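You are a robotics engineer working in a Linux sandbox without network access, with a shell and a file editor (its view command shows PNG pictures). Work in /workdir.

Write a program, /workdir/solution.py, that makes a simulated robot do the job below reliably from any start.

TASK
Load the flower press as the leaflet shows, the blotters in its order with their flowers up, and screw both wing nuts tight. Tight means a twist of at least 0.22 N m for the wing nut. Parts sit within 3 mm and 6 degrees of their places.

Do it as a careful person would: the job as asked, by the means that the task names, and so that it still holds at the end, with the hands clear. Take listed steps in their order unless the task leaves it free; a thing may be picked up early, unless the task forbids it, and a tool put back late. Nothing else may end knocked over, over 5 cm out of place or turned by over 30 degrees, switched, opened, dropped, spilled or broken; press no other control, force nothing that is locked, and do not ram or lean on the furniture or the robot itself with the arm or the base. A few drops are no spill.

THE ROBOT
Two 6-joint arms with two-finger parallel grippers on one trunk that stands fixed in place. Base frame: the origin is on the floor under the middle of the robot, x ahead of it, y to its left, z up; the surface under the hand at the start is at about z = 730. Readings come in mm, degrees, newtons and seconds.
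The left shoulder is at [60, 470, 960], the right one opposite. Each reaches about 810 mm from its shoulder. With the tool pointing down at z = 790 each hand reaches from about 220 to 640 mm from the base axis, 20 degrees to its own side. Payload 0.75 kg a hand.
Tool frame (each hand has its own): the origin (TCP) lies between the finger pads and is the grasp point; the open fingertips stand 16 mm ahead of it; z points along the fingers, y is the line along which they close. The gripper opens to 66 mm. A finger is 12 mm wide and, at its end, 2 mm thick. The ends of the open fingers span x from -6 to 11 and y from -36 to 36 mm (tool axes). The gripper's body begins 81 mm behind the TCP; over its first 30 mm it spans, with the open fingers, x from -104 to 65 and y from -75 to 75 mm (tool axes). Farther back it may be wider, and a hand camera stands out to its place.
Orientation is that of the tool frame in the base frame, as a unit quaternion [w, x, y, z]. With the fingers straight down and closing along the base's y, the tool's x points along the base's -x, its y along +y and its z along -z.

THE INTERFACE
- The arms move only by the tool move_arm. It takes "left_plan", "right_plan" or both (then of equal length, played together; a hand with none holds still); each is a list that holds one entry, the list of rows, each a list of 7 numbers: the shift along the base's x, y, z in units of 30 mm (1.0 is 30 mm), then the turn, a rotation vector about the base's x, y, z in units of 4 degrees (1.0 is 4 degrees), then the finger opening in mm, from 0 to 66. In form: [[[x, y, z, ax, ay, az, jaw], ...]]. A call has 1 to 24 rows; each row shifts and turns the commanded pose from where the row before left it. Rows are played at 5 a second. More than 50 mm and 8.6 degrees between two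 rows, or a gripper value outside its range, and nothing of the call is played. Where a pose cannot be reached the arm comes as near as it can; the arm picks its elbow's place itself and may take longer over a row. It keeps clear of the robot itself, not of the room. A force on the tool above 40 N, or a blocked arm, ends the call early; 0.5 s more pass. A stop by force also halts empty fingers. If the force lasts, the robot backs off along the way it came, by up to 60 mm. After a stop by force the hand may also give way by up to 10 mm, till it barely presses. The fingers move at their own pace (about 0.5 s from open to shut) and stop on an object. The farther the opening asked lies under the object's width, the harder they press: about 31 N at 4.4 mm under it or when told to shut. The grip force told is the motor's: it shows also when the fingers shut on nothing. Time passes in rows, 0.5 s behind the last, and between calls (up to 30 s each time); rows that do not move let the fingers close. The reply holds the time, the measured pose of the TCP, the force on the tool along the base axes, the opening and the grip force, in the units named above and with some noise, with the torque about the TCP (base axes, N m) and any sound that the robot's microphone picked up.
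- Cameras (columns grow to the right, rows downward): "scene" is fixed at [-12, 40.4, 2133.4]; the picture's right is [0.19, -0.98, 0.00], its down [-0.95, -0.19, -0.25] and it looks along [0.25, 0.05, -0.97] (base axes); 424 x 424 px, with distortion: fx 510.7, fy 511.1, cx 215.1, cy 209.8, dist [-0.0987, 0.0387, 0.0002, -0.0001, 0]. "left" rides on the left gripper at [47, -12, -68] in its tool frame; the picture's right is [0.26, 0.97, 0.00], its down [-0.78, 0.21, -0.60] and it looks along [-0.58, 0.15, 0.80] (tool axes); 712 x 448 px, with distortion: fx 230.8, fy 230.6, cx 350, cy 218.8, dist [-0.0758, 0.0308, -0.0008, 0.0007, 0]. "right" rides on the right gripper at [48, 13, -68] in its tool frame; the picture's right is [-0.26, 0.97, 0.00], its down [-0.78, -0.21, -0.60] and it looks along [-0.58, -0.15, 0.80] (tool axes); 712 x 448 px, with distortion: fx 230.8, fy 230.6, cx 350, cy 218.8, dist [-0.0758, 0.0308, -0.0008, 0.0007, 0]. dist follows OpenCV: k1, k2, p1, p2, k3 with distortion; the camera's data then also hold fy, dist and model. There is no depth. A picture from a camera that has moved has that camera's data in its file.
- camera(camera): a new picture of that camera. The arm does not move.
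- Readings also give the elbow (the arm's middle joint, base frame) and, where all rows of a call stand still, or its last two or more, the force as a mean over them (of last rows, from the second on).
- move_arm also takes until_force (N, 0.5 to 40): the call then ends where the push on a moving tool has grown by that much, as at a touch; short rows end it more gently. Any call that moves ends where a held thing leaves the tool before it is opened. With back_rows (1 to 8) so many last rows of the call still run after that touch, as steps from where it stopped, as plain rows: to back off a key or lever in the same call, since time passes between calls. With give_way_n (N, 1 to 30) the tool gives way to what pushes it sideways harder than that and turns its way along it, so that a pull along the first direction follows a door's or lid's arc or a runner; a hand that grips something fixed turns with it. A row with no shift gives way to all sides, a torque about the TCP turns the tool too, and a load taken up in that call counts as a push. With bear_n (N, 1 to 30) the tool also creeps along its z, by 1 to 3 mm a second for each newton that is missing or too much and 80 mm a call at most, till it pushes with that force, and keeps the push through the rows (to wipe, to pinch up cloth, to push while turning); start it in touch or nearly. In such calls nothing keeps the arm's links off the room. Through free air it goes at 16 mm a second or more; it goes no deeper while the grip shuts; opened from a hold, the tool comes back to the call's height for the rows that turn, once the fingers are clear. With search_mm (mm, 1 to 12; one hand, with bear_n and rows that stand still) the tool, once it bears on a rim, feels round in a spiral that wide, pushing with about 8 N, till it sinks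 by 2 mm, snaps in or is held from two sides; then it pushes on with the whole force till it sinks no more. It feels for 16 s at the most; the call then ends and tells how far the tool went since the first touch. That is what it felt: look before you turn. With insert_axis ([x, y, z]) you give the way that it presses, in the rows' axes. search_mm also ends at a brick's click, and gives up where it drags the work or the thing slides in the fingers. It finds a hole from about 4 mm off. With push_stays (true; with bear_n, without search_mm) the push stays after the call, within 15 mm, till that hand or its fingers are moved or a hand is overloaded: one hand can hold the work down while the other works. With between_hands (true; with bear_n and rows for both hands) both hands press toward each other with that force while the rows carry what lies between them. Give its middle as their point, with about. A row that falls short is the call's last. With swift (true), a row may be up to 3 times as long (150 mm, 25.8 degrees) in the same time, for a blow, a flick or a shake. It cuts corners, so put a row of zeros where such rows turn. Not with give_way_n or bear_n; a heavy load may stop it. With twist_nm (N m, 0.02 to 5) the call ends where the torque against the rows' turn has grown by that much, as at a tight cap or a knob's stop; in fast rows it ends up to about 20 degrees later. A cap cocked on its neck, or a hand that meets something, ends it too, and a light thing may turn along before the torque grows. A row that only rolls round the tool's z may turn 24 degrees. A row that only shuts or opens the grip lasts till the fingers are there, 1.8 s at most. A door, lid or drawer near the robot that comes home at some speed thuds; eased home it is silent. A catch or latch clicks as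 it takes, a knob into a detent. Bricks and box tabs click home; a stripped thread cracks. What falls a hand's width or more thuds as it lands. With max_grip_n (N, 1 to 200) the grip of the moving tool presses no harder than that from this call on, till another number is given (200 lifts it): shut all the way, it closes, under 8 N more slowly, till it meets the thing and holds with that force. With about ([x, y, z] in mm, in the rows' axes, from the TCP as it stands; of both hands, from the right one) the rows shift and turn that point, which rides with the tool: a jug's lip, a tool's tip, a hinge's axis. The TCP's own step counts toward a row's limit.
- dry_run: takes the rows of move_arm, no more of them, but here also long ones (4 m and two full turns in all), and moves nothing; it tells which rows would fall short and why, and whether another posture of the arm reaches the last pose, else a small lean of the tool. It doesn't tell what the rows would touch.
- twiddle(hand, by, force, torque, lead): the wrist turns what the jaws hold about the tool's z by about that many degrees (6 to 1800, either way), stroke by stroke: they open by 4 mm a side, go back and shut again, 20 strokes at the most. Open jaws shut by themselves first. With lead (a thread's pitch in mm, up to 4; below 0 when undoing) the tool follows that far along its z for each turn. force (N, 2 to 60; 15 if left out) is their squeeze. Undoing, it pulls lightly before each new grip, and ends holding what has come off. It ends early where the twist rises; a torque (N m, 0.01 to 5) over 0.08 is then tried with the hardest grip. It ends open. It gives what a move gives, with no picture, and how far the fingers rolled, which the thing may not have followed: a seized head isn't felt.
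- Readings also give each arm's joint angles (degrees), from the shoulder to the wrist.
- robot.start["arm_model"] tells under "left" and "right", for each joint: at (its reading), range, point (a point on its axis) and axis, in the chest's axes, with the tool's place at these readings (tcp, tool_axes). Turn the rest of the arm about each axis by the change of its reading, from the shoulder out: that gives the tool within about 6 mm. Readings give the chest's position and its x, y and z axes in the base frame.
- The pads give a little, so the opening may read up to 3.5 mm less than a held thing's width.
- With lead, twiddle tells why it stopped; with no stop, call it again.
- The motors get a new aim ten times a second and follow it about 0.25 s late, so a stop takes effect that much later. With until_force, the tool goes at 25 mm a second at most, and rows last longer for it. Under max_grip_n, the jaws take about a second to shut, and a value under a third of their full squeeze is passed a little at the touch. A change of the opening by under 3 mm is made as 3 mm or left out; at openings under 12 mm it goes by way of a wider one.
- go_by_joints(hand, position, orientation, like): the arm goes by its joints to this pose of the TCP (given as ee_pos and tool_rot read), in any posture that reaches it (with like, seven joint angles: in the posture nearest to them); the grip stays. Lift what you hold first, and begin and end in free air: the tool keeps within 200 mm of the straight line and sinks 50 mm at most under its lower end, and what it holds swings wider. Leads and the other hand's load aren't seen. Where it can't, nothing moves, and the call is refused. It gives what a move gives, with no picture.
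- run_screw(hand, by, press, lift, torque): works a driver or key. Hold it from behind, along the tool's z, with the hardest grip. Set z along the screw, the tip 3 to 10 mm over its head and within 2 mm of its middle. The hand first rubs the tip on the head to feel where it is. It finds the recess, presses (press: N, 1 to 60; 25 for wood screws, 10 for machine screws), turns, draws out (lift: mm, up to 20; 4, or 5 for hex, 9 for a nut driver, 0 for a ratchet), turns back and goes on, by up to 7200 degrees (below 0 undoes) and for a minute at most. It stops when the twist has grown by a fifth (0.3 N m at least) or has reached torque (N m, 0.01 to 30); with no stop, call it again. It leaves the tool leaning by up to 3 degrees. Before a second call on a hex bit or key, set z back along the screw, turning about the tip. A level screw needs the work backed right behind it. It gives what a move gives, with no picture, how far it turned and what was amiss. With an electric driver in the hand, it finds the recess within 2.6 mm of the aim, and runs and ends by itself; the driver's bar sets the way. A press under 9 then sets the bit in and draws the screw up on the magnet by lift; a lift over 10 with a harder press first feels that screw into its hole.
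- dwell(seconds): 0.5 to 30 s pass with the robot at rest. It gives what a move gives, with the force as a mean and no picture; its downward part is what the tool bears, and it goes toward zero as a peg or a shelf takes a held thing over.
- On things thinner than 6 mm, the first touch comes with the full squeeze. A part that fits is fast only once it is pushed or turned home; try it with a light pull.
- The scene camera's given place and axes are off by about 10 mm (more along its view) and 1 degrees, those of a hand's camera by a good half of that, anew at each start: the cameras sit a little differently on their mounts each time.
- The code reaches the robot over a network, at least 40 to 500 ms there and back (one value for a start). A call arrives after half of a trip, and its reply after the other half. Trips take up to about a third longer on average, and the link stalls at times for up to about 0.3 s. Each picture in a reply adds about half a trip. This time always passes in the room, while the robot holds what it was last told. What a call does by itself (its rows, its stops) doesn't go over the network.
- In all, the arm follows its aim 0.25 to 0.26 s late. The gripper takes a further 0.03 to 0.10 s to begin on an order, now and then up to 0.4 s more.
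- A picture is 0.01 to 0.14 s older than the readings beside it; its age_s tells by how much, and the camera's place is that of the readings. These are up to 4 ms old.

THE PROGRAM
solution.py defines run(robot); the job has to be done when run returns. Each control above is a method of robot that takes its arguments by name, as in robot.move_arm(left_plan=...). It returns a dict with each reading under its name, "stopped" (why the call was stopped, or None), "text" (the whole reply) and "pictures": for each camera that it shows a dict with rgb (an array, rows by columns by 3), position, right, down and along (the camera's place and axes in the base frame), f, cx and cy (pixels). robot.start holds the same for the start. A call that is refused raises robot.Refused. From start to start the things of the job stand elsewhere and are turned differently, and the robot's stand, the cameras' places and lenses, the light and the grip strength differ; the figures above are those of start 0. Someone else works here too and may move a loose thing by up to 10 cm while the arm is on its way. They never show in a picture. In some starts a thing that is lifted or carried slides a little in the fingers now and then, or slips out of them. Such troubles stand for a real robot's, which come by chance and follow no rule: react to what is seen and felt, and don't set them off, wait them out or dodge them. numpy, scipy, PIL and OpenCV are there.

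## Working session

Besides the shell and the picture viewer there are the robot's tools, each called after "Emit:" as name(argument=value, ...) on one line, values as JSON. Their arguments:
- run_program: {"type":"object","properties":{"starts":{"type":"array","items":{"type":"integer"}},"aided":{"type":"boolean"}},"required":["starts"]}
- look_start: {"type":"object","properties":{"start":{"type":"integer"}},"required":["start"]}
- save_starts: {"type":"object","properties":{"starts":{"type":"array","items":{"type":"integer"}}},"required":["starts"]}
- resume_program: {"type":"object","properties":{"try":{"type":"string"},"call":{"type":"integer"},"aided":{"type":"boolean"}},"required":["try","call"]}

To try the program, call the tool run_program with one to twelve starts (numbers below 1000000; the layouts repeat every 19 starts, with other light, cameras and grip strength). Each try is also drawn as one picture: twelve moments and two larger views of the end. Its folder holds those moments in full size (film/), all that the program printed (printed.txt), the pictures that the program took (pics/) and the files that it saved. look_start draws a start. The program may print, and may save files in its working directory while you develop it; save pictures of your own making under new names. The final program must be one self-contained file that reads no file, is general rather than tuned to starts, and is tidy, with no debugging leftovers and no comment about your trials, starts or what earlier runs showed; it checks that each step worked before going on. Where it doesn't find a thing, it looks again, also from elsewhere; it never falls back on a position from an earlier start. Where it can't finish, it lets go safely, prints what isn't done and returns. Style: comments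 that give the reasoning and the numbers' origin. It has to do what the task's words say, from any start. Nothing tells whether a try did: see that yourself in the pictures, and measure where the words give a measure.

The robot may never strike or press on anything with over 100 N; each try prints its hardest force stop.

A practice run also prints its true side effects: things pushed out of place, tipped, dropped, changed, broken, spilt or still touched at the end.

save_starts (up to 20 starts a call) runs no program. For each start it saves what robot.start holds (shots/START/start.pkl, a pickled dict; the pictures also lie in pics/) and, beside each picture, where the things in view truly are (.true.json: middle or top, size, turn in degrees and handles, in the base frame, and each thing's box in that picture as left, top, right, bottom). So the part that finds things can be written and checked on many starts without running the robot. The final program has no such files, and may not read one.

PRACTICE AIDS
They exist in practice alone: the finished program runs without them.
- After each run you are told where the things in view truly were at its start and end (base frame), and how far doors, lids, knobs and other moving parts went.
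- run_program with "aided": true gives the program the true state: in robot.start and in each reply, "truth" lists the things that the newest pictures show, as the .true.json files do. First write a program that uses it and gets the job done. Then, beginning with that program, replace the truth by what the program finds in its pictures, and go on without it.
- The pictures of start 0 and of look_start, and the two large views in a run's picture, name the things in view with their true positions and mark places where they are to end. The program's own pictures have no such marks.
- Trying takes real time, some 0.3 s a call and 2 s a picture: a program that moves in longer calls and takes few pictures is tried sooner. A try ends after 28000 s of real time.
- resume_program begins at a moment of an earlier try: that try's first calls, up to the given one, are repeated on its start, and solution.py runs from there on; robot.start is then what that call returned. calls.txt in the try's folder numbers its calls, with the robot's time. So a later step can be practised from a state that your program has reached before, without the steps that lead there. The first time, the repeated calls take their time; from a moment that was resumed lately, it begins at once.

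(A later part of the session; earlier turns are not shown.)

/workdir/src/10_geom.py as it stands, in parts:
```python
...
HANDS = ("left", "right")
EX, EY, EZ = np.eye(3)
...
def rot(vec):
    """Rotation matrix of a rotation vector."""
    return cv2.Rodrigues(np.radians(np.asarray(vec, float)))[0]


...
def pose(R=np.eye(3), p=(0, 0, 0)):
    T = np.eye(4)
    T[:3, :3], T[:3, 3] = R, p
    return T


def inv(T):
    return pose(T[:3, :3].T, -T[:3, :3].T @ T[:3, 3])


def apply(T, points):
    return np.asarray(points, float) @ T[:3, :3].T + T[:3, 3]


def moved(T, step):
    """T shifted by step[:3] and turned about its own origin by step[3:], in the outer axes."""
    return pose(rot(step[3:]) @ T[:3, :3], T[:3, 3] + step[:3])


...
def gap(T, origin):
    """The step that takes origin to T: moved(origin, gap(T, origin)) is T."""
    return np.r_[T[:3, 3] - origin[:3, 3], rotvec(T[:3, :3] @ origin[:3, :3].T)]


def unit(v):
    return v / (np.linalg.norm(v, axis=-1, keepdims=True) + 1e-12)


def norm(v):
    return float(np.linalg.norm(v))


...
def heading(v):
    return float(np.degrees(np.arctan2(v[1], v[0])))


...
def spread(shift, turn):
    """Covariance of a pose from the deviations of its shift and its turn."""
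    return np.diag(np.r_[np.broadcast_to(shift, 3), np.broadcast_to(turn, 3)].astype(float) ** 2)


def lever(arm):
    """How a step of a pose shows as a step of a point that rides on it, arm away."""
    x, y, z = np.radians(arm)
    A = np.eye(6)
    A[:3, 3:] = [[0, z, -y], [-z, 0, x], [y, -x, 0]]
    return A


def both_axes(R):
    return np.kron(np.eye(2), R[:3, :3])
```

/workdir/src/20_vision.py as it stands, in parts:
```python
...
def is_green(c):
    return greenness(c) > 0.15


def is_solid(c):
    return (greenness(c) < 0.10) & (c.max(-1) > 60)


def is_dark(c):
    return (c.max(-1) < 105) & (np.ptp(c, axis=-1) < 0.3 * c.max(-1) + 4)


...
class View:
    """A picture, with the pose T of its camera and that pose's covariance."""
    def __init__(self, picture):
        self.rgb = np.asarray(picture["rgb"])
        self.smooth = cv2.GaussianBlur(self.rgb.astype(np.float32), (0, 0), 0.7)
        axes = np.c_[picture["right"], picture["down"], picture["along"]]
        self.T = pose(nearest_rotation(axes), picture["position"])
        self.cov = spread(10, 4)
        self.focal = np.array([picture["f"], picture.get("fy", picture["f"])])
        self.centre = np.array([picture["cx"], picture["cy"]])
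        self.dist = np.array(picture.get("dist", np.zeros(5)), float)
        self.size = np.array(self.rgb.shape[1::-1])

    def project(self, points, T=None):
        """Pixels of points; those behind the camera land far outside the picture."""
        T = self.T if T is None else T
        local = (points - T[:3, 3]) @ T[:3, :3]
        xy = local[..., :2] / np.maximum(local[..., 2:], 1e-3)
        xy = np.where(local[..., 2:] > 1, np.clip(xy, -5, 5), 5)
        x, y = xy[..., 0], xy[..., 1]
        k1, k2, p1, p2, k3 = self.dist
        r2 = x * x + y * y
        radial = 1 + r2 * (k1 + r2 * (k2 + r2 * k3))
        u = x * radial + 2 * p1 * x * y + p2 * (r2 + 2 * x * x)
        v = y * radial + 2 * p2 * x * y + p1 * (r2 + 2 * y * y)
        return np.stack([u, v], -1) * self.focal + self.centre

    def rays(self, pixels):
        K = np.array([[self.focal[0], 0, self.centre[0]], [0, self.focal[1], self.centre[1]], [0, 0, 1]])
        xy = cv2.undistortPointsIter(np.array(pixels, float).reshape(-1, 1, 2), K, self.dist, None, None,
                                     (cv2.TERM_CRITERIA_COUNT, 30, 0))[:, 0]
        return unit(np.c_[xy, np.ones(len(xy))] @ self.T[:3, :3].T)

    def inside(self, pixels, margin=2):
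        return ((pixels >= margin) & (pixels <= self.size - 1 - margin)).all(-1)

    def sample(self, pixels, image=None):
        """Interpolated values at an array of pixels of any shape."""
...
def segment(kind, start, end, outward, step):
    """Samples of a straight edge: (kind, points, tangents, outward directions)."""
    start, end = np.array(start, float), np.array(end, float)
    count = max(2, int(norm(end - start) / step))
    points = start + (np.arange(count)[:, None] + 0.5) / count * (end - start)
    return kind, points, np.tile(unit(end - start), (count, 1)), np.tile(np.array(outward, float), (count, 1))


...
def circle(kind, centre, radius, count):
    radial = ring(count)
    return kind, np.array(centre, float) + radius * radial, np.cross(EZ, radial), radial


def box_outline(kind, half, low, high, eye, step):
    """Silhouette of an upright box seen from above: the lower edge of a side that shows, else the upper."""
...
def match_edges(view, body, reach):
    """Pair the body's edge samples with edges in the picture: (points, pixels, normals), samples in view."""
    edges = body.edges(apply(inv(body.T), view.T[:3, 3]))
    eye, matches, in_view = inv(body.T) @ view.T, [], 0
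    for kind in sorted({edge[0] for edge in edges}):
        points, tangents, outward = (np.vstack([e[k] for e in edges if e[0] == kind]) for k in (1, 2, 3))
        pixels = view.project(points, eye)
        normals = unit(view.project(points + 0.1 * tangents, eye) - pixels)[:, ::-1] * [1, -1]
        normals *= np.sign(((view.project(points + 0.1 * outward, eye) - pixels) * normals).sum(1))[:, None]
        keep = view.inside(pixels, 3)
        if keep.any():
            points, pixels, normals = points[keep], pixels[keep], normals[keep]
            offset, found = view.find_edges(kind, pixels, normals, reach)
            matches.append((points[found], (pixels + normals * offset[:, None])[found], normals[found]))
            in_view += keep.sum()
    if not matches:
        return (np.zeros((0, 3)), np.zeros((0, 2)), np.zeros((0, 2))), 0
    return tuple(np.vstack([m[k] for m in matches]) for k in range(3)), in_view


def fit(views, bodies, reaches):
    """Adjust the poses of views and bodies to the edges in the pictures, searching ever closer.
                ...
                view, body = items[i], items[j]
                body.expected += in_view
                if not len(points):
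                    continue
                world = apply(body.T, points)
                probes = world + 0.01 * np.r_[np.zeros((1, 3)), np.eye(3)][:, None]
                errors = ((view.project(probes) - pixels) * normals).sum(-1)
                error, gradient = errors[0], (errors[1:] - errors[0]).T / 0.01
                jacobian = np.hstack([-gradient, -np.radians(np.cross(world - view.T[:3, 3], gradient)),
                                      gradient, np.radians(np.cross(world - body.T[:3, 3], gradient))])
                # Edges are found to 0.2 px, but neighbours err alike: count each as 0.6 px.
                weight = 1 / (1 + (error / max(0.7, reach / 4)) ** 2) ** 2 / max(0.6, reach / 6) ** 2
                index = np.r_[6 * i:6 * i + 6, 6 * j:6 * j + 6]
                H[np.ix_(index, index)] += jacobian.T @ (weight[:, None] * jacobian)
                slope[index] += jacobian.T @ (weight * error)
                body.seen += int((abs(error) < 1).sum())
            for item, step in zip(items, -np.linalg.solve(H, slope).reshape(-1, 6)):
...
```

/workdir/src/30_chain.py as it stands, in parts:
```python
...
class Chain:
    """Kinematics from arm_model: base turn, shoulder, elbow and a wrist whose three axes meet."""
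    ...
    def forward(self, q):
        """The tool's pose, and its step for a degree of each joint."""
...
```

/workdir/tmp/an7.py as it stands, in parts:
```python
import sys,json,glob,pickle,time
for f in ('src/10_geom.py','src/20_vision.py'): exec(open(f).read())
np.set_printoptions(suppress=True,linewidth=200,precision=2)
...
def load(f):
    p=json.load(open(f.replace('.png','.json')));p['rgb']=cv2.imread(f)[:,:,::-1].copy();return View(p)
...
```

View /workdir/start0/pics/000_scene.png

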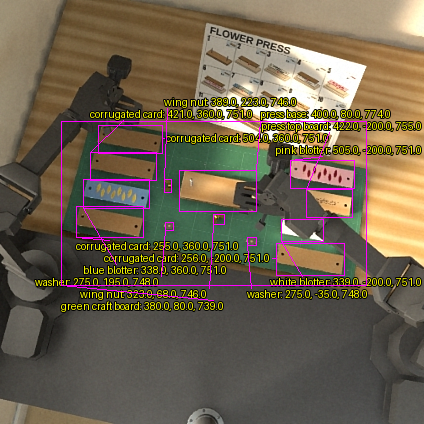

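View /workdir/start0/pics/000_right.png

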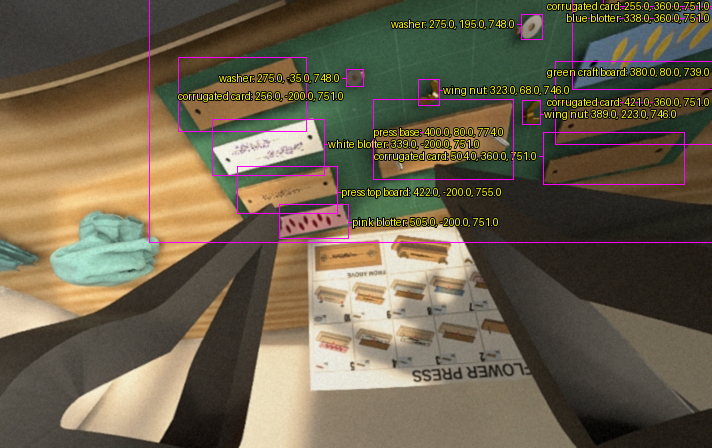

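View /workdir/tmp/b.png

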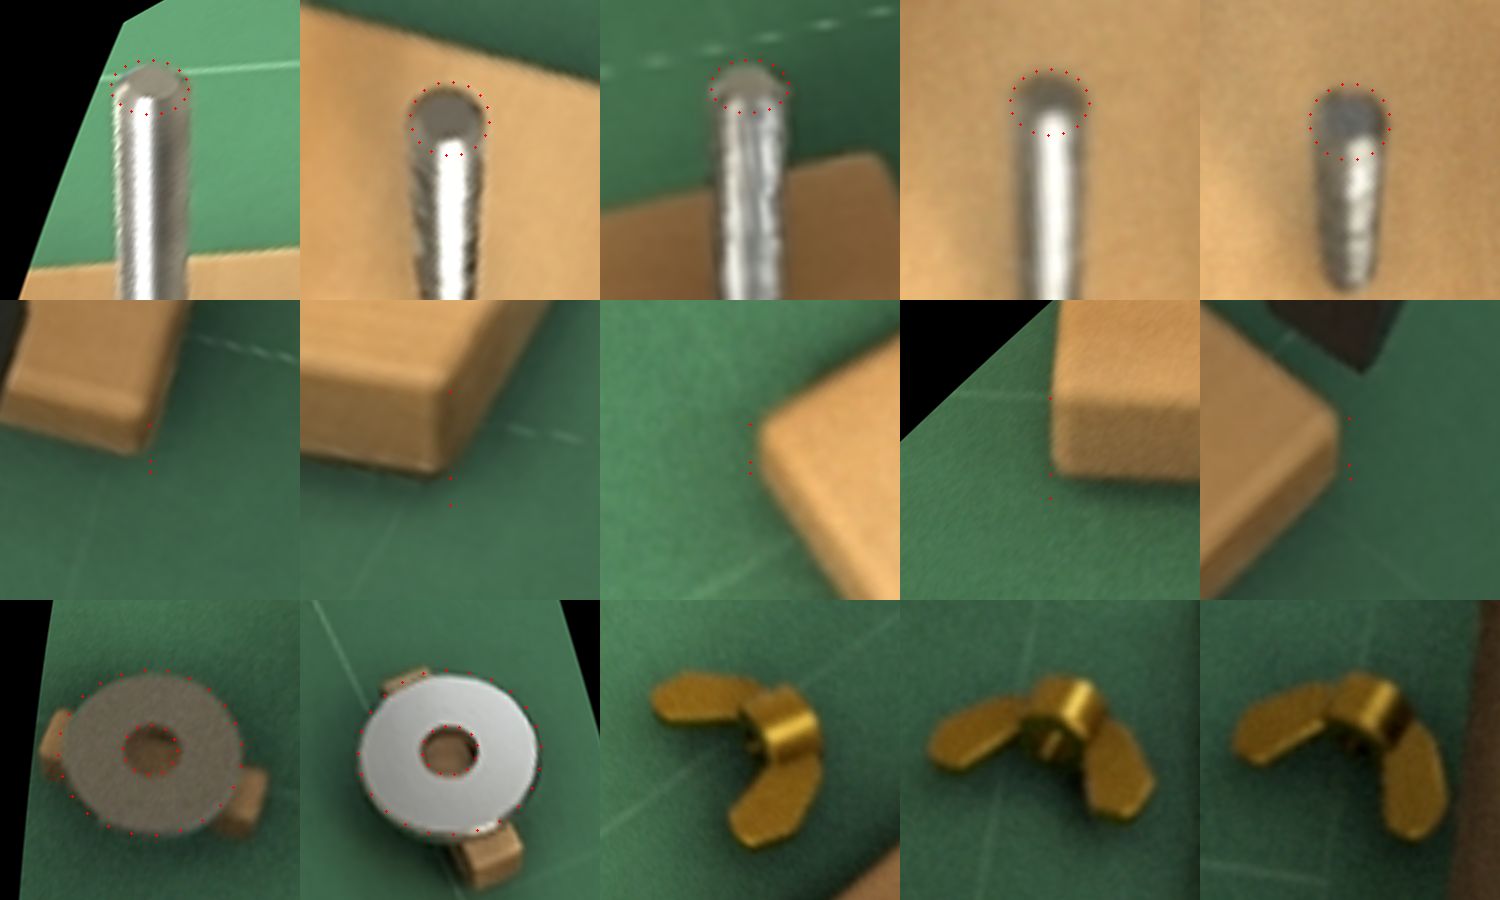

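```bash
cd /workdir && python3 -c "
import pickle,numpy as np
S=pickle.load(open('shots/3/start.pkl','rb'))
for k,v in S.items():
    if k=='pictures':
        for c,p in v.items(): print(c,{a:b for a,b in p.items() if a!='rgb'})
    elif k!='text': print(k,v)
for i in range(19):
    S=pickle.load(open(f'shots/{i}/start.pkl','rb')); print(i,S['left_ee_pos'],S['right_ee_pos'],S['left_tool_rot'],S['right_tool_rot'],S['chest position'])
D=pickle.load(open('runs/005_start2/log.pkl','rb'))
for e in D['log'][:5]: print(e[1],e[3]['time'],e[3]['left_ee_pos'],e[3]['left_joint angles'])
print(D['log'][5][3]['text'])
"; head -20 runs/005_start2/calls.txt; ls runs/005_start2
```

```text
stopped None
time 0.0
left_ee_pos [391.3, 283.7, 1065.0]
left_tool_rot [-0.007, 0.002, 1.0, 0.003]
left_contact_force [0.1, 0.3, -0.4]
left_ft_torque [0.03, 0.02, 0.01]
left_opening 66.0
left_grip_force 0.1
left_joint angles [29.3, 4.5, 0.0, 83.5, 0.1, 92.9, 29.1]
left_elbow [132.0, 429.1, 1254.1]
right_ee_pos [281.7, -62.1, 1064.1]
right_tool_rot [-0.004, -0.003, 1.0, -0.007]
right_contact_force [0.3, 0.3, -0.4]
right_ft_torque [0.02, -0.01, -0.01]
right_opening 66.0
right_grip_force 0.1
right_joint angles [61.5, 22.9, 0.0, 57.3, 0.0, 100.7, 61.1]
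right_elbow [142.1, -319.0, 1213.0]
chest position [0.1, -0.1, 960.0]
chest axes [[1.0, 0.0, 0.0], [0.0, 1.0, 0.0], [0.0, 0.0, 1.0]]
scene {'position': array([  12.4, -208.9, 2099.2]), 'right': array([ 0.6357, -0.7719,  0.    ]), 'down': array([-0.7208, -0.5936, -0.3579]), 'along': array([ 0.2762,  0.2275, -0.9338]), 'f': 454.8, 'cx': 215.1, 'cy': 209.8, 'fy': 455.1, 'dist': array([-0.0987,  0.0387,  0.0002, -0.0001,  0.    ]), 'model': 'radial', 'age_s': 0.067}
right {'position': array([ 234.9,  -49.4, 1131.1]), 'right': array([ 0.2507,  0.968 , -0.0151]), 'down': array([ 0.7811, -0.1929,  0.5939]), 'along': array([ 0.5719, -0.1606, -0.8045]), 'f': 230.8, 'cx': 350.0, 'cy': 218.8, 'fy': 230.6, 'dist': array([-0.0758,  0.0308, -0.0008,  0.0007,  0.    ]), 'model': 'radial', 'age_s': 0.088}
left {'position': array([ 344. ,  271.2, 1133.9]), 'right': array([-0.253 ,  0.9674,  0.0086]), 'down': array([0.7837, 0.1998, 0.5881]), 'along': array([ 0.5672,  0.1555, -0.8088]), 'f': 230.8, 'cx': 350.0, 'cy': 218.8, 'fy': 230.6, 'dist': array([-0.0758,  0.0308, -0.0008,  0.0007,  0.    ]), 'model': 'radial', 'age_s': 0.096}
arm_model {'left': {'at': [29.29, 4.53, 0.0, 83.47, 0.1, 92.87, 29.08], 'range': [[-175.0, 175.0], [-104.0, 70.0], [0.0, 0.0], [2.0, 178.0], [-175.0, 175.0], [-105.0, 126.0], [-175.0, 175.0]], 'point': [[60.0, 470.0, -48.1], [60.0, 470.0, 0.0], [60.0, 470.0, 0.0], [132.4, 429.4, 294.4], [306.8, 331.6, 301.3], [393.9, 282.7, 304.8], [392.4, 283.3, 200.1]], 'axis': [[0.0, 0.0, -1.0], [0.4892, 0.8722, 0.0], [0.0, 0.0, 0.0], [0.4892, 0.8722, 0.0], [-0.8716, 0.4889, -0.0349], [0.4893, 0.8721, -0.0017], [0.0141, -0.0059, 0.9999]], 'slides': [False, False, False, False, False, False, False], 'tcp': [391.2, 283.9, 105.1], 'tool_axes': [[-0.9999, 0.003, 0.0133], [0.003,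 1.0, 0.0059], [-0.0133, 0.0059, -0.9999]]}, 'right': {'at': [61.46, 22.94, 0.0, 57.3, 0.04, 100.68, 61.11], 'range': [[-175.0, 175.0], [-104.0, 70.0], [0.0, 0.0], [2.0, 178.0], [-175.0, 175.0], [-105.0, 126.0], [-175.0, 175.0]], 'point': [[60.0, -470.0, -48.0], [60.0, -470.0, 0.0], [60.0, -470.0, 0.0], [142.1, -319.1, 253.1], [236.3, -145.9, 287.0], [283.3, -59.4, 303.9], [282.5, -60.8, 199.2]], 'axis': [[0.0, 0.0, 1.0], [-0.8785, 0.4778, 0.0], [0.0, 0.0, 0.0], [-0.8785, 0.4778, 0.0], [0.4709, 0.8658, 0.1695], [-0.8785, 0.4777, 0.0008], [-0.0083, -0.0137, -0.9999]], 'slides': [False, False, False, False, False, False, False], 'tcp': [281.8, -62.1, 104.2], 'tool_axes': [[-1.0, -0.0054, 0.0076], [-0.0055, 0.9999, -0.0137], [-0.0075, -0.0137, -0.9999]]}}
0 [450.6, 356.4, 985.9] [284.6, -47.5, 1056.6] [-0.006, 0.001, 1.0, 0.002] [-0.004, -0.003, 1.0, -0.007] [-0.0, -0.1, 960.0]
1 [354.2, 221.7, 1059.8] [339.7, -91.7, 978.4] [-0.005, 0.001, 1.0, 0.004] [-0.004, -0.003, 1.0, -0.007] [-0.1, 0.1, 960.0]
2 [314.3, 162.4, 1066.8] [277.3, -79.6, 1083.2] [-0.004, 0.001, 1.0, 0.005] [-0.004, -0.002, 1.0, -0.007] [0.1, -0.0, 959.9]
3 [391.3, 283.7, 1065.0] [281.7, -62.1, 1064.1] [-0.007, 0.002, 1.0, 0.003] [-0.004, -0.003, 1.0, -0.007] [0.1, -0.1, 960.0]
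4 [369.3, 195.2, 1010.9] [339.2, -94.4, 1008.4] [-0.005, 0.001, 1.0, 0.005] [-0.005, -0.003, 1.0, -0.006] [0.1, 0.2, 960.1]
5 [351.6, 224.1, 986.5] [338.7, -95.9, 1010.3] [-0.006, 0.001, 1.0, 0.004] [-0.004, -0.002, 1.0, -0.007] [-0.1, -0.0, 960.1]
6 [336.5, 248.1, 1043.6] [280.6, -69.0, 1079.2] [-0.005, 0.001, 1.0, 0.005] [-0.004, -0.002, 1.0, -0.007] [0.0, 0.1, 959.8]
7 [370.5, 190.7, 975.8] [283.7, -49.7, 1029.0] [-0.006, 0.001, 1.0, 0.005] [-0.003, -0.003, 1.0, -0.007] [-0.1, 0.2, 960.0]
8 [369.0, 195.5, 994.7] [334.4, -112.0, 1015.5] [-0.005, 0.002, 1.0, 0.005] [-0.004, -0.002, 1.0, -0.006] [0.0, -0.1, 959.8]
9 [389.9, 287.5, 1002.1] [281.5, -61.4, 1076.2] [-0.007, 0.001, 1.0, 0.002] [-0.004, -0.002, 1.0, -0.008] [0.2, 0.1, 960.0]
10 [408.0, 255.4, 979.3] [281.1, -66.0, 1080.0] [-0.007, 0.002, 1.0, 0.004] [-0.004, -0.003, 1.0, -0.008] [-0.1, 0.0, 960.1]
11 [377.9, 231.8, 976.3] [348.1, -53.7, 1003.7] [-0.005, 0.001, 1.0, 0.004] [-0.005, -0.003, 1.0, -0.006] [-0.0, 0.2, 960.1]
12 [369.6, 193.5, 1026.7] [276.2, -82.9, 1044.8] [-0.006, 0.002, 1.0, 0.006] [-0.003, -0.002, 1.0, -0.007] [0.1, 0.1, 960.0]
13 [413.2, 256.5, 989.8] [284.1, -50.1, 1062.1] [-0.006, 0.0, 1.0, 0.004] [-0.004, -0.002, 1.0, -0.007] [0.1, 0.1, 960.1]
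14 [343.0, 238.0, 1079.4] [283.0, -53.9, 1047.2] [-0.005, 0.001, 1.0, 0.004] [-0.004, -0.003, 1.0, -0.008] [-0.0, -0.1, 960.0]
15 [369.9, 307.4, 1014.5] [338.2, -95.8, 975.2] [-0.006, 0.001, 1.0, 0.003] [-0.006, -0.003, 1.0, -0.007] [0.1, -0.1, 960.0]
16 [424.8, 274.8, 1019.4] [339.5, -95.0, 999.1] [-0.006, 0.001, 1.0, 0.004] [-0.004, -0.003, 1.0, -0.006] [0.1, -0.1, 960.0]
17 [376.0, 313.2, 1018.5] [285.9, -37.8, 1041.8] [-0.007, 0.0, 1.0, 0.003] [-0.003, -0.003, 1.0, -0.007] [-0.1, 0.0, 959.8]
18 [341.9, 393.5, 977.3] [352.0, 9.4, 951.8] [-0.006, 0.001, 1.0, 0.003] [-0.005, -0.002, 1.0, -0.008] [-0.1, -0.0, 960.1]
big 4.7 [444.5, 82.8, 857.1] [42.4, 41.0, 0.0, 67.0, 8.3, 67.0, -50.7]
dwell 5.8 [445.4, 82.3, 856.4] [42.4, 41.3, 0.0, 66.8, 8.3, 66.9, -50.8]
dwell 6.9 [445.6, 82.2, 856.4] [42.4, 41.3, 0.0, 66.7, 8.3, 66.9, -50.8]
dwell 10.5 [446.2, 81.8, 856.5] [42.4, 41.3, 0.0, 66.6, 8.3, 66.9, -50.8]
step 11.7 [450.0, 87.6, 847.4] [41.3, 41.9, 0.0, 67.4, 9.4, 65.9, -51.7]
time: 12.8
left_ee_pos: [449.7, 87.5, 846.8]
left_tool_rot: [0.048, 0.701, 0.708, -0.072]
left_contact_force: [-1.3, 1.3, 1.2]
left_mean force: [-1.27, 1.07, 1.32]
left_ft_torque: [0.02, -0.06, -0.01]
left_opening: 66.0
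left_grip_force: 0.0
left_joint angles: [41.3, 42.0, 0.0, 67.4, 9.4, 65.9, -51.7]
left_elbow: [244.1, 308.0, 1143.0]
right_ee_pos: [277.3, -79.8, 1084.1]
right_tool_rot: [-0.004, -0.002, 1.0, -0.008]
right_contact_force: [0.0, -0.9, -0.2]
right_mean force: [-0.86, -0.99, -0.82]
right_ft_torque: [0.04, -0.03, -0.04]
right_opening: 66.0
right_grip_force: 0.0
right_joint angles: [60.9, 19.5, 0.0, 58.8, 0.0, 102.7, 60.7]
right_elbow: [135.8, -333.0, 1223.1]
chest position: [0.1, -0.0, 959.9]
chest axes: [[1.0, 0.0, 0.0], [0.0, 1.0, 0.0], [0.0, 0.0, 1.0]]
1 4.7 s move_arm
2 5.8 s dwell
3 6.9 s dwell
4 10.5 s dwell
5 11.7 s move_arm
6 12.8 s dwell
7 13.6 s move_arm
8 14.8 s move_arm
9 15.6 s move_arm
10 16.8 s move_arm
11 17.6 s move_arm
12 18.7 s dwell
13 19.9 s move_arm
14 20.7 s move_arm
15 21.9 s move_arm
16 22.7 s move_arm
17 24.0 s move_arm
18 25.1 s dwell
19 25.9 s move_arm
20 27.1 s move_arm
calls.txt
film
film.png
log.pkl
pics
printed.txt
solution.py
```

```bash
cd /workdir && python3 - <<'EOF'
import re
s=open('src/20_vision.py').read()
s=s.replace('''        self.size = np.array(self.rgb.shape[1::-1])

    def project''','''        self.size = np.array(self.rgb.shape[1::-1])
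        self.screens = []  # what blocks the view: (its body or None, inward normals of its cone of sight)

    @property
    def eye(self):
        return self.T[:3, 3]

    def add_screen(self, corners, owner=None):
        """Note a convex outline, given by its corners in order, as hiding what lies behind it."""
        rays = unit((corners - self.eye) @ self.T[:3, :3])
        normals = unit(np.cross(rays, np.roll(rays, -1, 0)))
        self.screens.append((owner, normals * np.sign(normals @ rays.mean(0))[:, None]))

    def shows(self, points, owner=None):
        """Which points lie in the picture and at least a degree clear of what blocks the view."""
        free = self.inside(self.project(points), 3)
        rays = unit((points - self.eye) @ self.T[:3, :3])
        for body, normals in self.screens:
            if body is None or body is not owner:
                free &= (rays @ normals.T).min(-1) < -0.017
        return free

    def project''')
s=s.replace('''    edges = body.edges(apply(inv(body.T), view.T[:3, 3]))
''','''    edges = body.edges(apply(inv(body.T), view.eye))
''')
s=s.replace("keep = view.inside(pixels, 3)","keep = view.shows(apply(body.T, points), body)")
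s=s.replace("np.cross(world - view.T[:3, 3], gradient)","np.cross(world - view.eye, gradient)")
open('src/20_vision.py','w').write(s)
EOF
cat > src/25_mat.py <<'EOF'
# ---------------------------------------------------------------- the mat
# Everything from here on is reckoned in the mat's frame: origin in the middle of its top, x across
# it away from the robot, y along it. Its printed grid tells a hand camera's pose to about 0.3 mm,
# where the arm's own readings are off by several millimetres and degrees.

TABLE_Z = 730.0
MAT_HALF = np.array([170.0, 410.0])
MAT_THICK = 9.0
FIXED = spread(1e-3, 1e-3)


class MatRim(Body):
    def edges(self, eye):
        return box_outline("mat", MAT_HALF, -MAT_THICK, 0, eye, 10)


class MatGrid(Body):
    """Lines every 50 mm; across the mat only every other one, and the last, prints clearly."""

    def edges(self, eye):
        return ([segment("line", [x, -400, 0], [x, 400, 0], EX, 8) for x in range(-150, 151, 50)]
                + [segment("line", [-150, y, 0], [150, y, 0], EY, 8) for y in (-400, *range(-350, 351, 100), 400)])


RIM, GRID = MatRim(np.eye(4), FIXED), MatGrid(np.eye(4), FIXED)


def level_grid(half, step, height):
    """Points of a level grid about the origin: rows along x, columns along y."""
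    x, y = (np.arange(-h, h + step / 2, step) for h in half)
    return np.stack(np.broadcast_arrays(x[:, None], y[None, :], float(height)), -1)


def find_mat(view):
    """The mat's pose in the base frame from the fixed camera: the greenest rectangle of its size."""
    step, best = 4, (0.0, None)
    for yaw in range(-30, 31):
        frame = pose(rot(EZ * yaw), [450, 0, TABLE_Z + MAT_THICK])
        points = apply(frame, level_grid((500, 800), step, 0))
        pixels = view.project(points)
        colours = view.sample(pixels)
        # The dark arms may hide a part of it, so they count neither way.
        votes = (is_green(colours) - 0.3 * (is_solid(colours) & ~is_dark(colours))) * view.inside(pixels)
        score = cv2.blur(votes, tuple(int(2 * h / step) for h in MAT_HALF[::-1]), borderType=cv2.BORDER_CONSTANT)
        if score.max() > best[0]:
            best = score.max(), pose(frame[:3, :3], points[np.unravel_index(score.argmax(), score.shape)])
    return best[1]


def aim_at_rim(view, span):
    """Turn a view, by up to span degrees about each axis, to where green ends along the mat's rim."""
    edges = RIM.edges(view.eye)
    points, outward = (np.vstack([edge[k] for edge in edges])[::2] for k in (1, 3))
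    probes = np.stack([points - 9 * outward, points + 12 * outward])
    votes = is_green(view.smooth).astype(np.float32) - (is_solid(view.smooth) & ~is_dark(view.smooth))
    votes = cv2.GaussianBlur(votes, (0, 0), 2.5)

    def score(T):
        pixels = view.project(probes, T)
        within, beyond = view.sample(pixels, votes) * view.inside(pixels)
        return (np.maximum(within, 0) * np.maximum(-beyond, 0)).sum()

    angles = np.arange(-span, span + 0.1, 1.5)
    view.T = max((moved(view.T, np.array([0, 0, 0, a, b, c])) for a in angles for b in angles for c in angles),
                 key=score)


def lock_on_mat(view):
    """Fit a view to the mat. Returns the information that the picture adds, or None if it doesn't fit."""
    prior, prior_weight = view.T, np.linalg.inv(view.cov)
    variances = np.diag(view.cov)
    doubt = np.sqrt(variances[3:].max() + np.degrees(1 / view.eye[2]) ** 2 * variances[:2].max())  # degrees
    if doubt > 0.8:  # too unsure to tell one grid line from the next (they are 6 to 20 degrees apart)
        aim_at_rim(view, min(3 * doubt, 10.5))
        fit([view], [RIM], (14, 10, 6, 4))
    information = fit([view], [GRID, RIM], (7, 4, 2.5))[:6, :6]
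    surprise = gap(view.T, prior)
    if GRID.seen < 30 or surprise @ prior_weight @ surprise > 150:
        view.T = prior
        return None
    view.cov = np.linalg.inv(information)
    return information - prior_weight


EOF
cat > src/35_calib.py <<'EOF'
# ---------------------------------------------------------------- where a hand truly is

# The fingers as their camera sees them, in the tool's frame (measured in its pictures): the end is
# a 9.7 mm edge, and from there the finger widens and thickens towards the gripper's body.
TIP_Z = 15.0
TIP_X = (-1.7, 7.9)
TIP_THICK = 1.95


def finger_outline(side, opening, length):
    """A finger's silhouette as four corners: back along the inner face, the end's two, back along the outside."""
    inner = np.array([TIP_X[0], side * opening / 2, TIP_Z])
    outer = np.array([TIP_X[1], side * (opening / 2 + TIP_THICK), TIP_Z])
    return np.array([inner + length * np.array([-0.352, side * 0.099, -1]), inner, outer,
                     outer + length * np.array([0.205, side * 0.446, -1])])


class Fingers(Body):
    """The two fingers, with the tool's frame for the world."""

    def __init__(self, opening):
        super().__init__(np.eye(4), FIXED)
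        self.opening = opening

    def edges(self, eye):
        edges = []
        for side in (-1, 1):
            near, far = finger_outline(side, self.opening, 3), finger_outline(side, self.opening, 32)
            end = far[1] + np.outer([0.25, 0.75], EX) * (TIP_X[1] - TIP_X[0])
            edges += [segment("finger", near[0], far[0], -side * EY, 1.5),
                      segment("finger", near[3], far[3], [0.5, side * 0.5, 0.3], 1.5),
                      segment("finger", end[0], end[1], -side * EY, 0.8)]
        return edges


class Calibration:
    """The true pose of a hand as  base @ forward(readings + offsets),  and of its camera as  tool @ mount.

    The 18 unknowns are fitted to all pictures that locked on the mat; the mount also to the fingers.
    """

    def __init__(self, chain, base, mount, mount_cov):
        self.chain = chain
        self.offsets, self.base, self.mount = np.zeros(6), base, mount
        self.first = base, mount
        self.prior_weight = np.zeros((18, 18))
        self.prior_weight[:6, :6] = np.diag(1 / np.array([2, 2, 2, 4, 3, 3]) ** 2)  # "2 to 6 degrees" in all
        # The fixed camera is off by 10 mm and a degree, which makes some 25 mm on the table.
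        self.prior_weight[6:12, 6:12] = np.linalg.inv(spread([30, 30, 6], [0.5, 0.5, 2]))
        self.prior_weight[12:, 12:] = np.linalg.inv(mount_cov)
        self.cov = np.linalg.inv(self.prior_weight)
        self.sightings = []

    def camera(self, q):
        """The camera's pose at these readings, and its step for a step of each unknown."""
        tool, jacobian = self.chain.forward(q + self.offsets)
        tool = self.base @ tool
        T = tool @ self.mount
        return T, np.hstack([lever(T[:3, 3] - tool[:3, 3]) @ both_axes(self.base) @ jacobian,
                             lever(T[:3, 3] - self.base[:3, 3]), both_axes(tool)])

    def add(self, q, T, information):
        """Take in a camera pose that a picture gave, and fit again."""
        weight = information @ np.linalg.inv(np.eye(6) + UNMODELLED @ information)
        self.sightings.append((q, T, weight))
        for _ in range(4 if len(self.sightings) < 6 else 1):
            H = self.prior_weight.copy()
            slope = H @ np.r_[self.offsets, gap(self.base, self.first[0]), gap(self.mount, self.first[1])]
            for readings, seen, weight in self.sightings[:10] + self.sightings[10:][-70:]:
                predicted, jacobian = self.camera(readings)
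                error = gap(predicted, seen)
                if len(self.sightings) >= 6:  # enough of them to outvote a bad one
                    weight = weight / (1 + error @ weight @ error / 20)
                H += jacobian.T @ weight @ jacobian
                slope += jacobian.T @ weight @ error
            step = -np.linalg.solve(H, slope)
            self.offsets = self.offsets + step[:6]
            self.base, self.mount = moved(self.base, step[6:12]), moved(self.mount, step[12:])
        self.cov = np.linalg.inv(H)


UNMODELLED = spread(0.35, 0.1)  # what that model leaves over: bending, and the readings' rounding


EOF
cat > dev/lib.py <<'EOF'
import sys,json,glob,pickle,time,os
for _f in sorted(glob.glob('/workdir/src/*.py')): exec(compile(open(_f).read(),_f,'exec'))
np.set_printoptions(suppress=True,linewidth=200,precision=2)
def loadpic(f):
    p=json.load(open(f.replace('.png','.json')));p['rgb']=cv2.imread(f)[:,:,::-1].copy();return p
def load(f): return View(loadpic(f))
def shot(i): return pickle.load(open(f'/workdir/shots/{i}/start.pkl','rb'))
def truth(i,cam='scene'): return json.load(open(glob.glob(f'/workdir/shots/{i}/pics/*{cam}*.true.json')[0]))['things']
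def draw(view,bodies,scale=2,reach=3):
    im=cv2.resize((255*(view.rgb[:,:,::-1]/255.)**.8).astype(np.uint8),None,fx=scale,fy=scale,interpolation=cv2.INTER_CUBIC)
    def dot(u,c): cv2.circle(im,tuple(((u+.5)*scale-.5).round().astype(int).tolist()),1,c,-1)
    for b in bodies:
        E=b.edges(apply(inv(b.T),view.eye))
        if not E: continue
        P=apply(b.T,np.vstack([e[1] for e in E]));P=P[view.shows(P,b)]
        for u in view.project(P): dot(u,(0,0,255))
        (pts,px,n),_=match_edges(view,b,reach)
        if len(pts):
            e=abs(((view.project(apply(b.T,pts))-px)*n).sum(1))
            for u in view.project(apply(b.T,pts))[e<1]: dot(u,(255,255,0))
    return im
def crop(v,P,w=22,N=330,marks=None):
    c=v.T[:3,3];z=unit(P-c);x=unit(np.cross(z,EZ));y=np.cross(z,x)
    g=(np.arange(N)+.5)/N*2*w-w
    W=P+x*g[None,:,None]+y*g[:,None,None]
    im=cv2.remap(v.rgb[:,:,::-1].copy(),v.project(W).astype(np.float32),None,cv2.INTER_CUBIC)
    if marks is not None:
        for m in marks:
            d=m-c;d=d/(d@z)*norm(P-c);cv2.circle(im,(int((d@x+w)/2/w*N),int((d@y+w)/2/w*N)),1,(0,0,255),-1)
    return im
def sheet(ims,cols,fn):
    ims=list(ims)
    while len(ims)%cols: ims.append(np.zeros_like(ims[0]))
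    cv2.imwrite(fn,np.vstack([np.hstack(ims[r:r+cols]) for r in range(0,len(ims),cols)]))
EOF
cat > tmp/t1.py <<'EOF'
exec(open('/workdir/dev/lib.py').read())
for i in range(19):
    S=shot(i);t=time.time();M=find_mat(View(S['pictures']['scene']))
    c=[x for x in truth(i) if 'craft' in x['name']][0]['centre']
    out=[i,(M[:3,3]-c)[:2].round(),round(heading(M[:3,0])),'%.1fs'%(time.time()-t)]
    for h in HANDS:
        ch=Chain(S,h);v=View(S['pictures'][h]);X=inv(ch.tool)@v.T
        v.T=X;v.cov=spread(6,.6);F=Fingers(S[h+'_opening']);H=fit([v],[F],(30,20,14,10,6,4,3))[:6,:6]
        C=Calibration(ch,inv(M),v.T,np.linalg.inv(H)+spread(.5,.1));out+=[h[0],gap(v.T,X).round(1),F.seen,F.expected]
        v.T,J=C.camera(ch.home);v.cov=J@C.cov@J.T+UNMODELLED
        for s in(-1,1): v.add_screen(apply(v.T@inv(C.mount),finger_outline(s,66,80)))
        T0=v.T;t=time.time();I=lock_on_mat(v);out+=[I is not None,GRID.seen,RIM.seen,RIM.expected]
        if i<6: cv2.imwrite(f'tmp/k_{i}{h[0]}.png',draw(v,[GRID,RIM],1))
    print(*out)
sheet([cv2.imread(f'tmp/k_{i}{h}.png') for i in range(3) for h in 'lr'],2,'tmp/a.png')
EOF
python3 tmp/t1.py
```

```text
0 [-2. 36.] 0 4.5s l [-0.4  7.1  8.9 -0.7 -0.3  0.4] 84 92 True 154 68 68 r [ 1.8 -1.   1.5  0.2 -0.4 -0. ] 63 92 True 278 88 118
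1 [ 6. 50.] 0 3.9s l [ 6.6 -0.9  0.1 -0.  -0.2 -0.2] 90 92 True 272 63 114 r [  7.6  -3.2 -14.8   0.2  -0.9  -0.3] 87 92 True 317 48 69
2 [ -5. -15.] 2 4.4s l [-4.8 -0.7 -0.6 -0.5 -0.9 -0.2] 71 92 True 345 85 106 r [ 2.  -0.3  0.7  0.4 -0.2  0.3] 71 92 True 258 109 137
3 [-28.   2.] 0 4.3s l [ 3.2 -3.5 -2.9 -0.2  0.  -0.5] 92 92 True 299 80 93 r [ 6.5  3.4 -2.4 -0.3 -0.5  0.6] 92 92 True 364 142 157
4 [-4. -6.] 0 4.2s l [-5.2  8.5  4.3  0.1 -0.8  0.3] 90 92 True 217 52 69 r [ 4.   0.4  1.   0.3 -0.8 -0.5] 79 92 True 355 79 96
5 [-7.  6.] -1 4.2s l [ 3.6  6.3 -1.6 -0.7  0.3  0.1] 89 92 True 266 59 79 r [-4.5  6.5 -7.2 -0.1 -0.8 -0.1] 91 92 True 299 68 90
6 [19. 14.] 1 3.4s l [-6.8  4.2  0.4 -0.6 -0.3  0. ] 92 92 True 268 67 87 r [ 0.9 -2.6 -6.8  0.1 -0.6 -0. ] 90 92 True 321 108 127
7 [16. -2.] 0 3.3s l [-0.9 -2.9 -7.1 -0.4 -0.2  0.2] 87 92 True 238 49 68 r [-6.  -6.7  5.1 -0.2 -0.2  0.4] 89 92 True 334 107 123
8 [-4.  2.] 0 4.8s l [ 4.  -0.4 -5.1  0.1 -0.4 -0. ] 89 92 True 291 50 68 r [ 2.9 -0.6 -7.9  0.3 -0.4 -0. ] 69 92 True 343 80 97
9 [20. -6.] 1 3.4s l [ 3.4 -3.  -5.6  0.2 -0.1 -0.3] 92 92 True 262 68 83 r [-0.6 -2.7 -4.8  0.  -0.3  0.4] 88 92 True 372 127 143
10 [-14.   6.] 0 4.0s l [ 3.9 -2.9 -3.  -0.4 -0.7 -0.2] 87 92 True 229 71 71 r [ 1.7  1.3  4.5 -0.2 -0.4  0.3] 41 92 True 272 61 129
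11 [36. 17.] 1 3.3s l [-3.  -2.1 -0.1  0.1 -0.6  0.2] 89 92 True 36 67 103 r [-2.6  7.  -8.9  0.1 -0.9 -0.2] 79 92 True 313 82 103
12 [-11.  23.] -1 3.0s l [  9.2  -0.7 -15.    0.4  -0.3   0. ] 87 92 True 294 59 87 r [-3.2 -1.7  2.3  0.6 -0.2 -0.5] 92 92 True 204 94 141
13 [21. 22.] -1 3.3s l [ 9.7 -2.  -4.6  0.2 -0.6 -0.5] 90 92 True 53 34 91 r [ 1.4 -6.3 -3.1 -0.3 -0.3 -0.4] 91 92 True 363 126 145
14 [ 9. 26.] -1 3.4s l [-5.2  1.2  0.7  0.2 -0.4  0.1] 89 92 True 289 76 95 r [ 4.1  7.7  4.5 -0.5  0.2  0. ] 92 92 True 325 126 154
15 [32.  7.] -1 2.8s l [-1.3 -3.5  1.2 -0.5 -1.2 -0.3] 87 92 True 284 74 93 r [-4.7 -6.  -0.8 -0.1  0.4  0.1] 92 92 True 191 82 103
16 [10. -9.] -1 2.7s l [-7.2 -1.9 -5.1 -0.3 -0.4 -0.1] 92 92 True 215 63 63 r [-4.1  2.8 13.4  0.2 -0.4 -0.5] 91 92 True 290 61 78
17 [ -2. -14.] -1 2.6s l [ 0.4 -5.3 -1.1  0.1 -0.2 -0.3] 78 92 True 329 74 97 r [-2.   4.1  0.6 -0.  -0.1 -0.1] 90 92 True 252 94 117
18 [16. -5.] -1 2.7s l [ 4.6 -2.  -9.5 -0.2  0.1  0.4] 89 92 True 66 46 75 r [  6.8   1.3 -10.7   0.4  -0.   -0.7] 89 92 True 277 61 81
```

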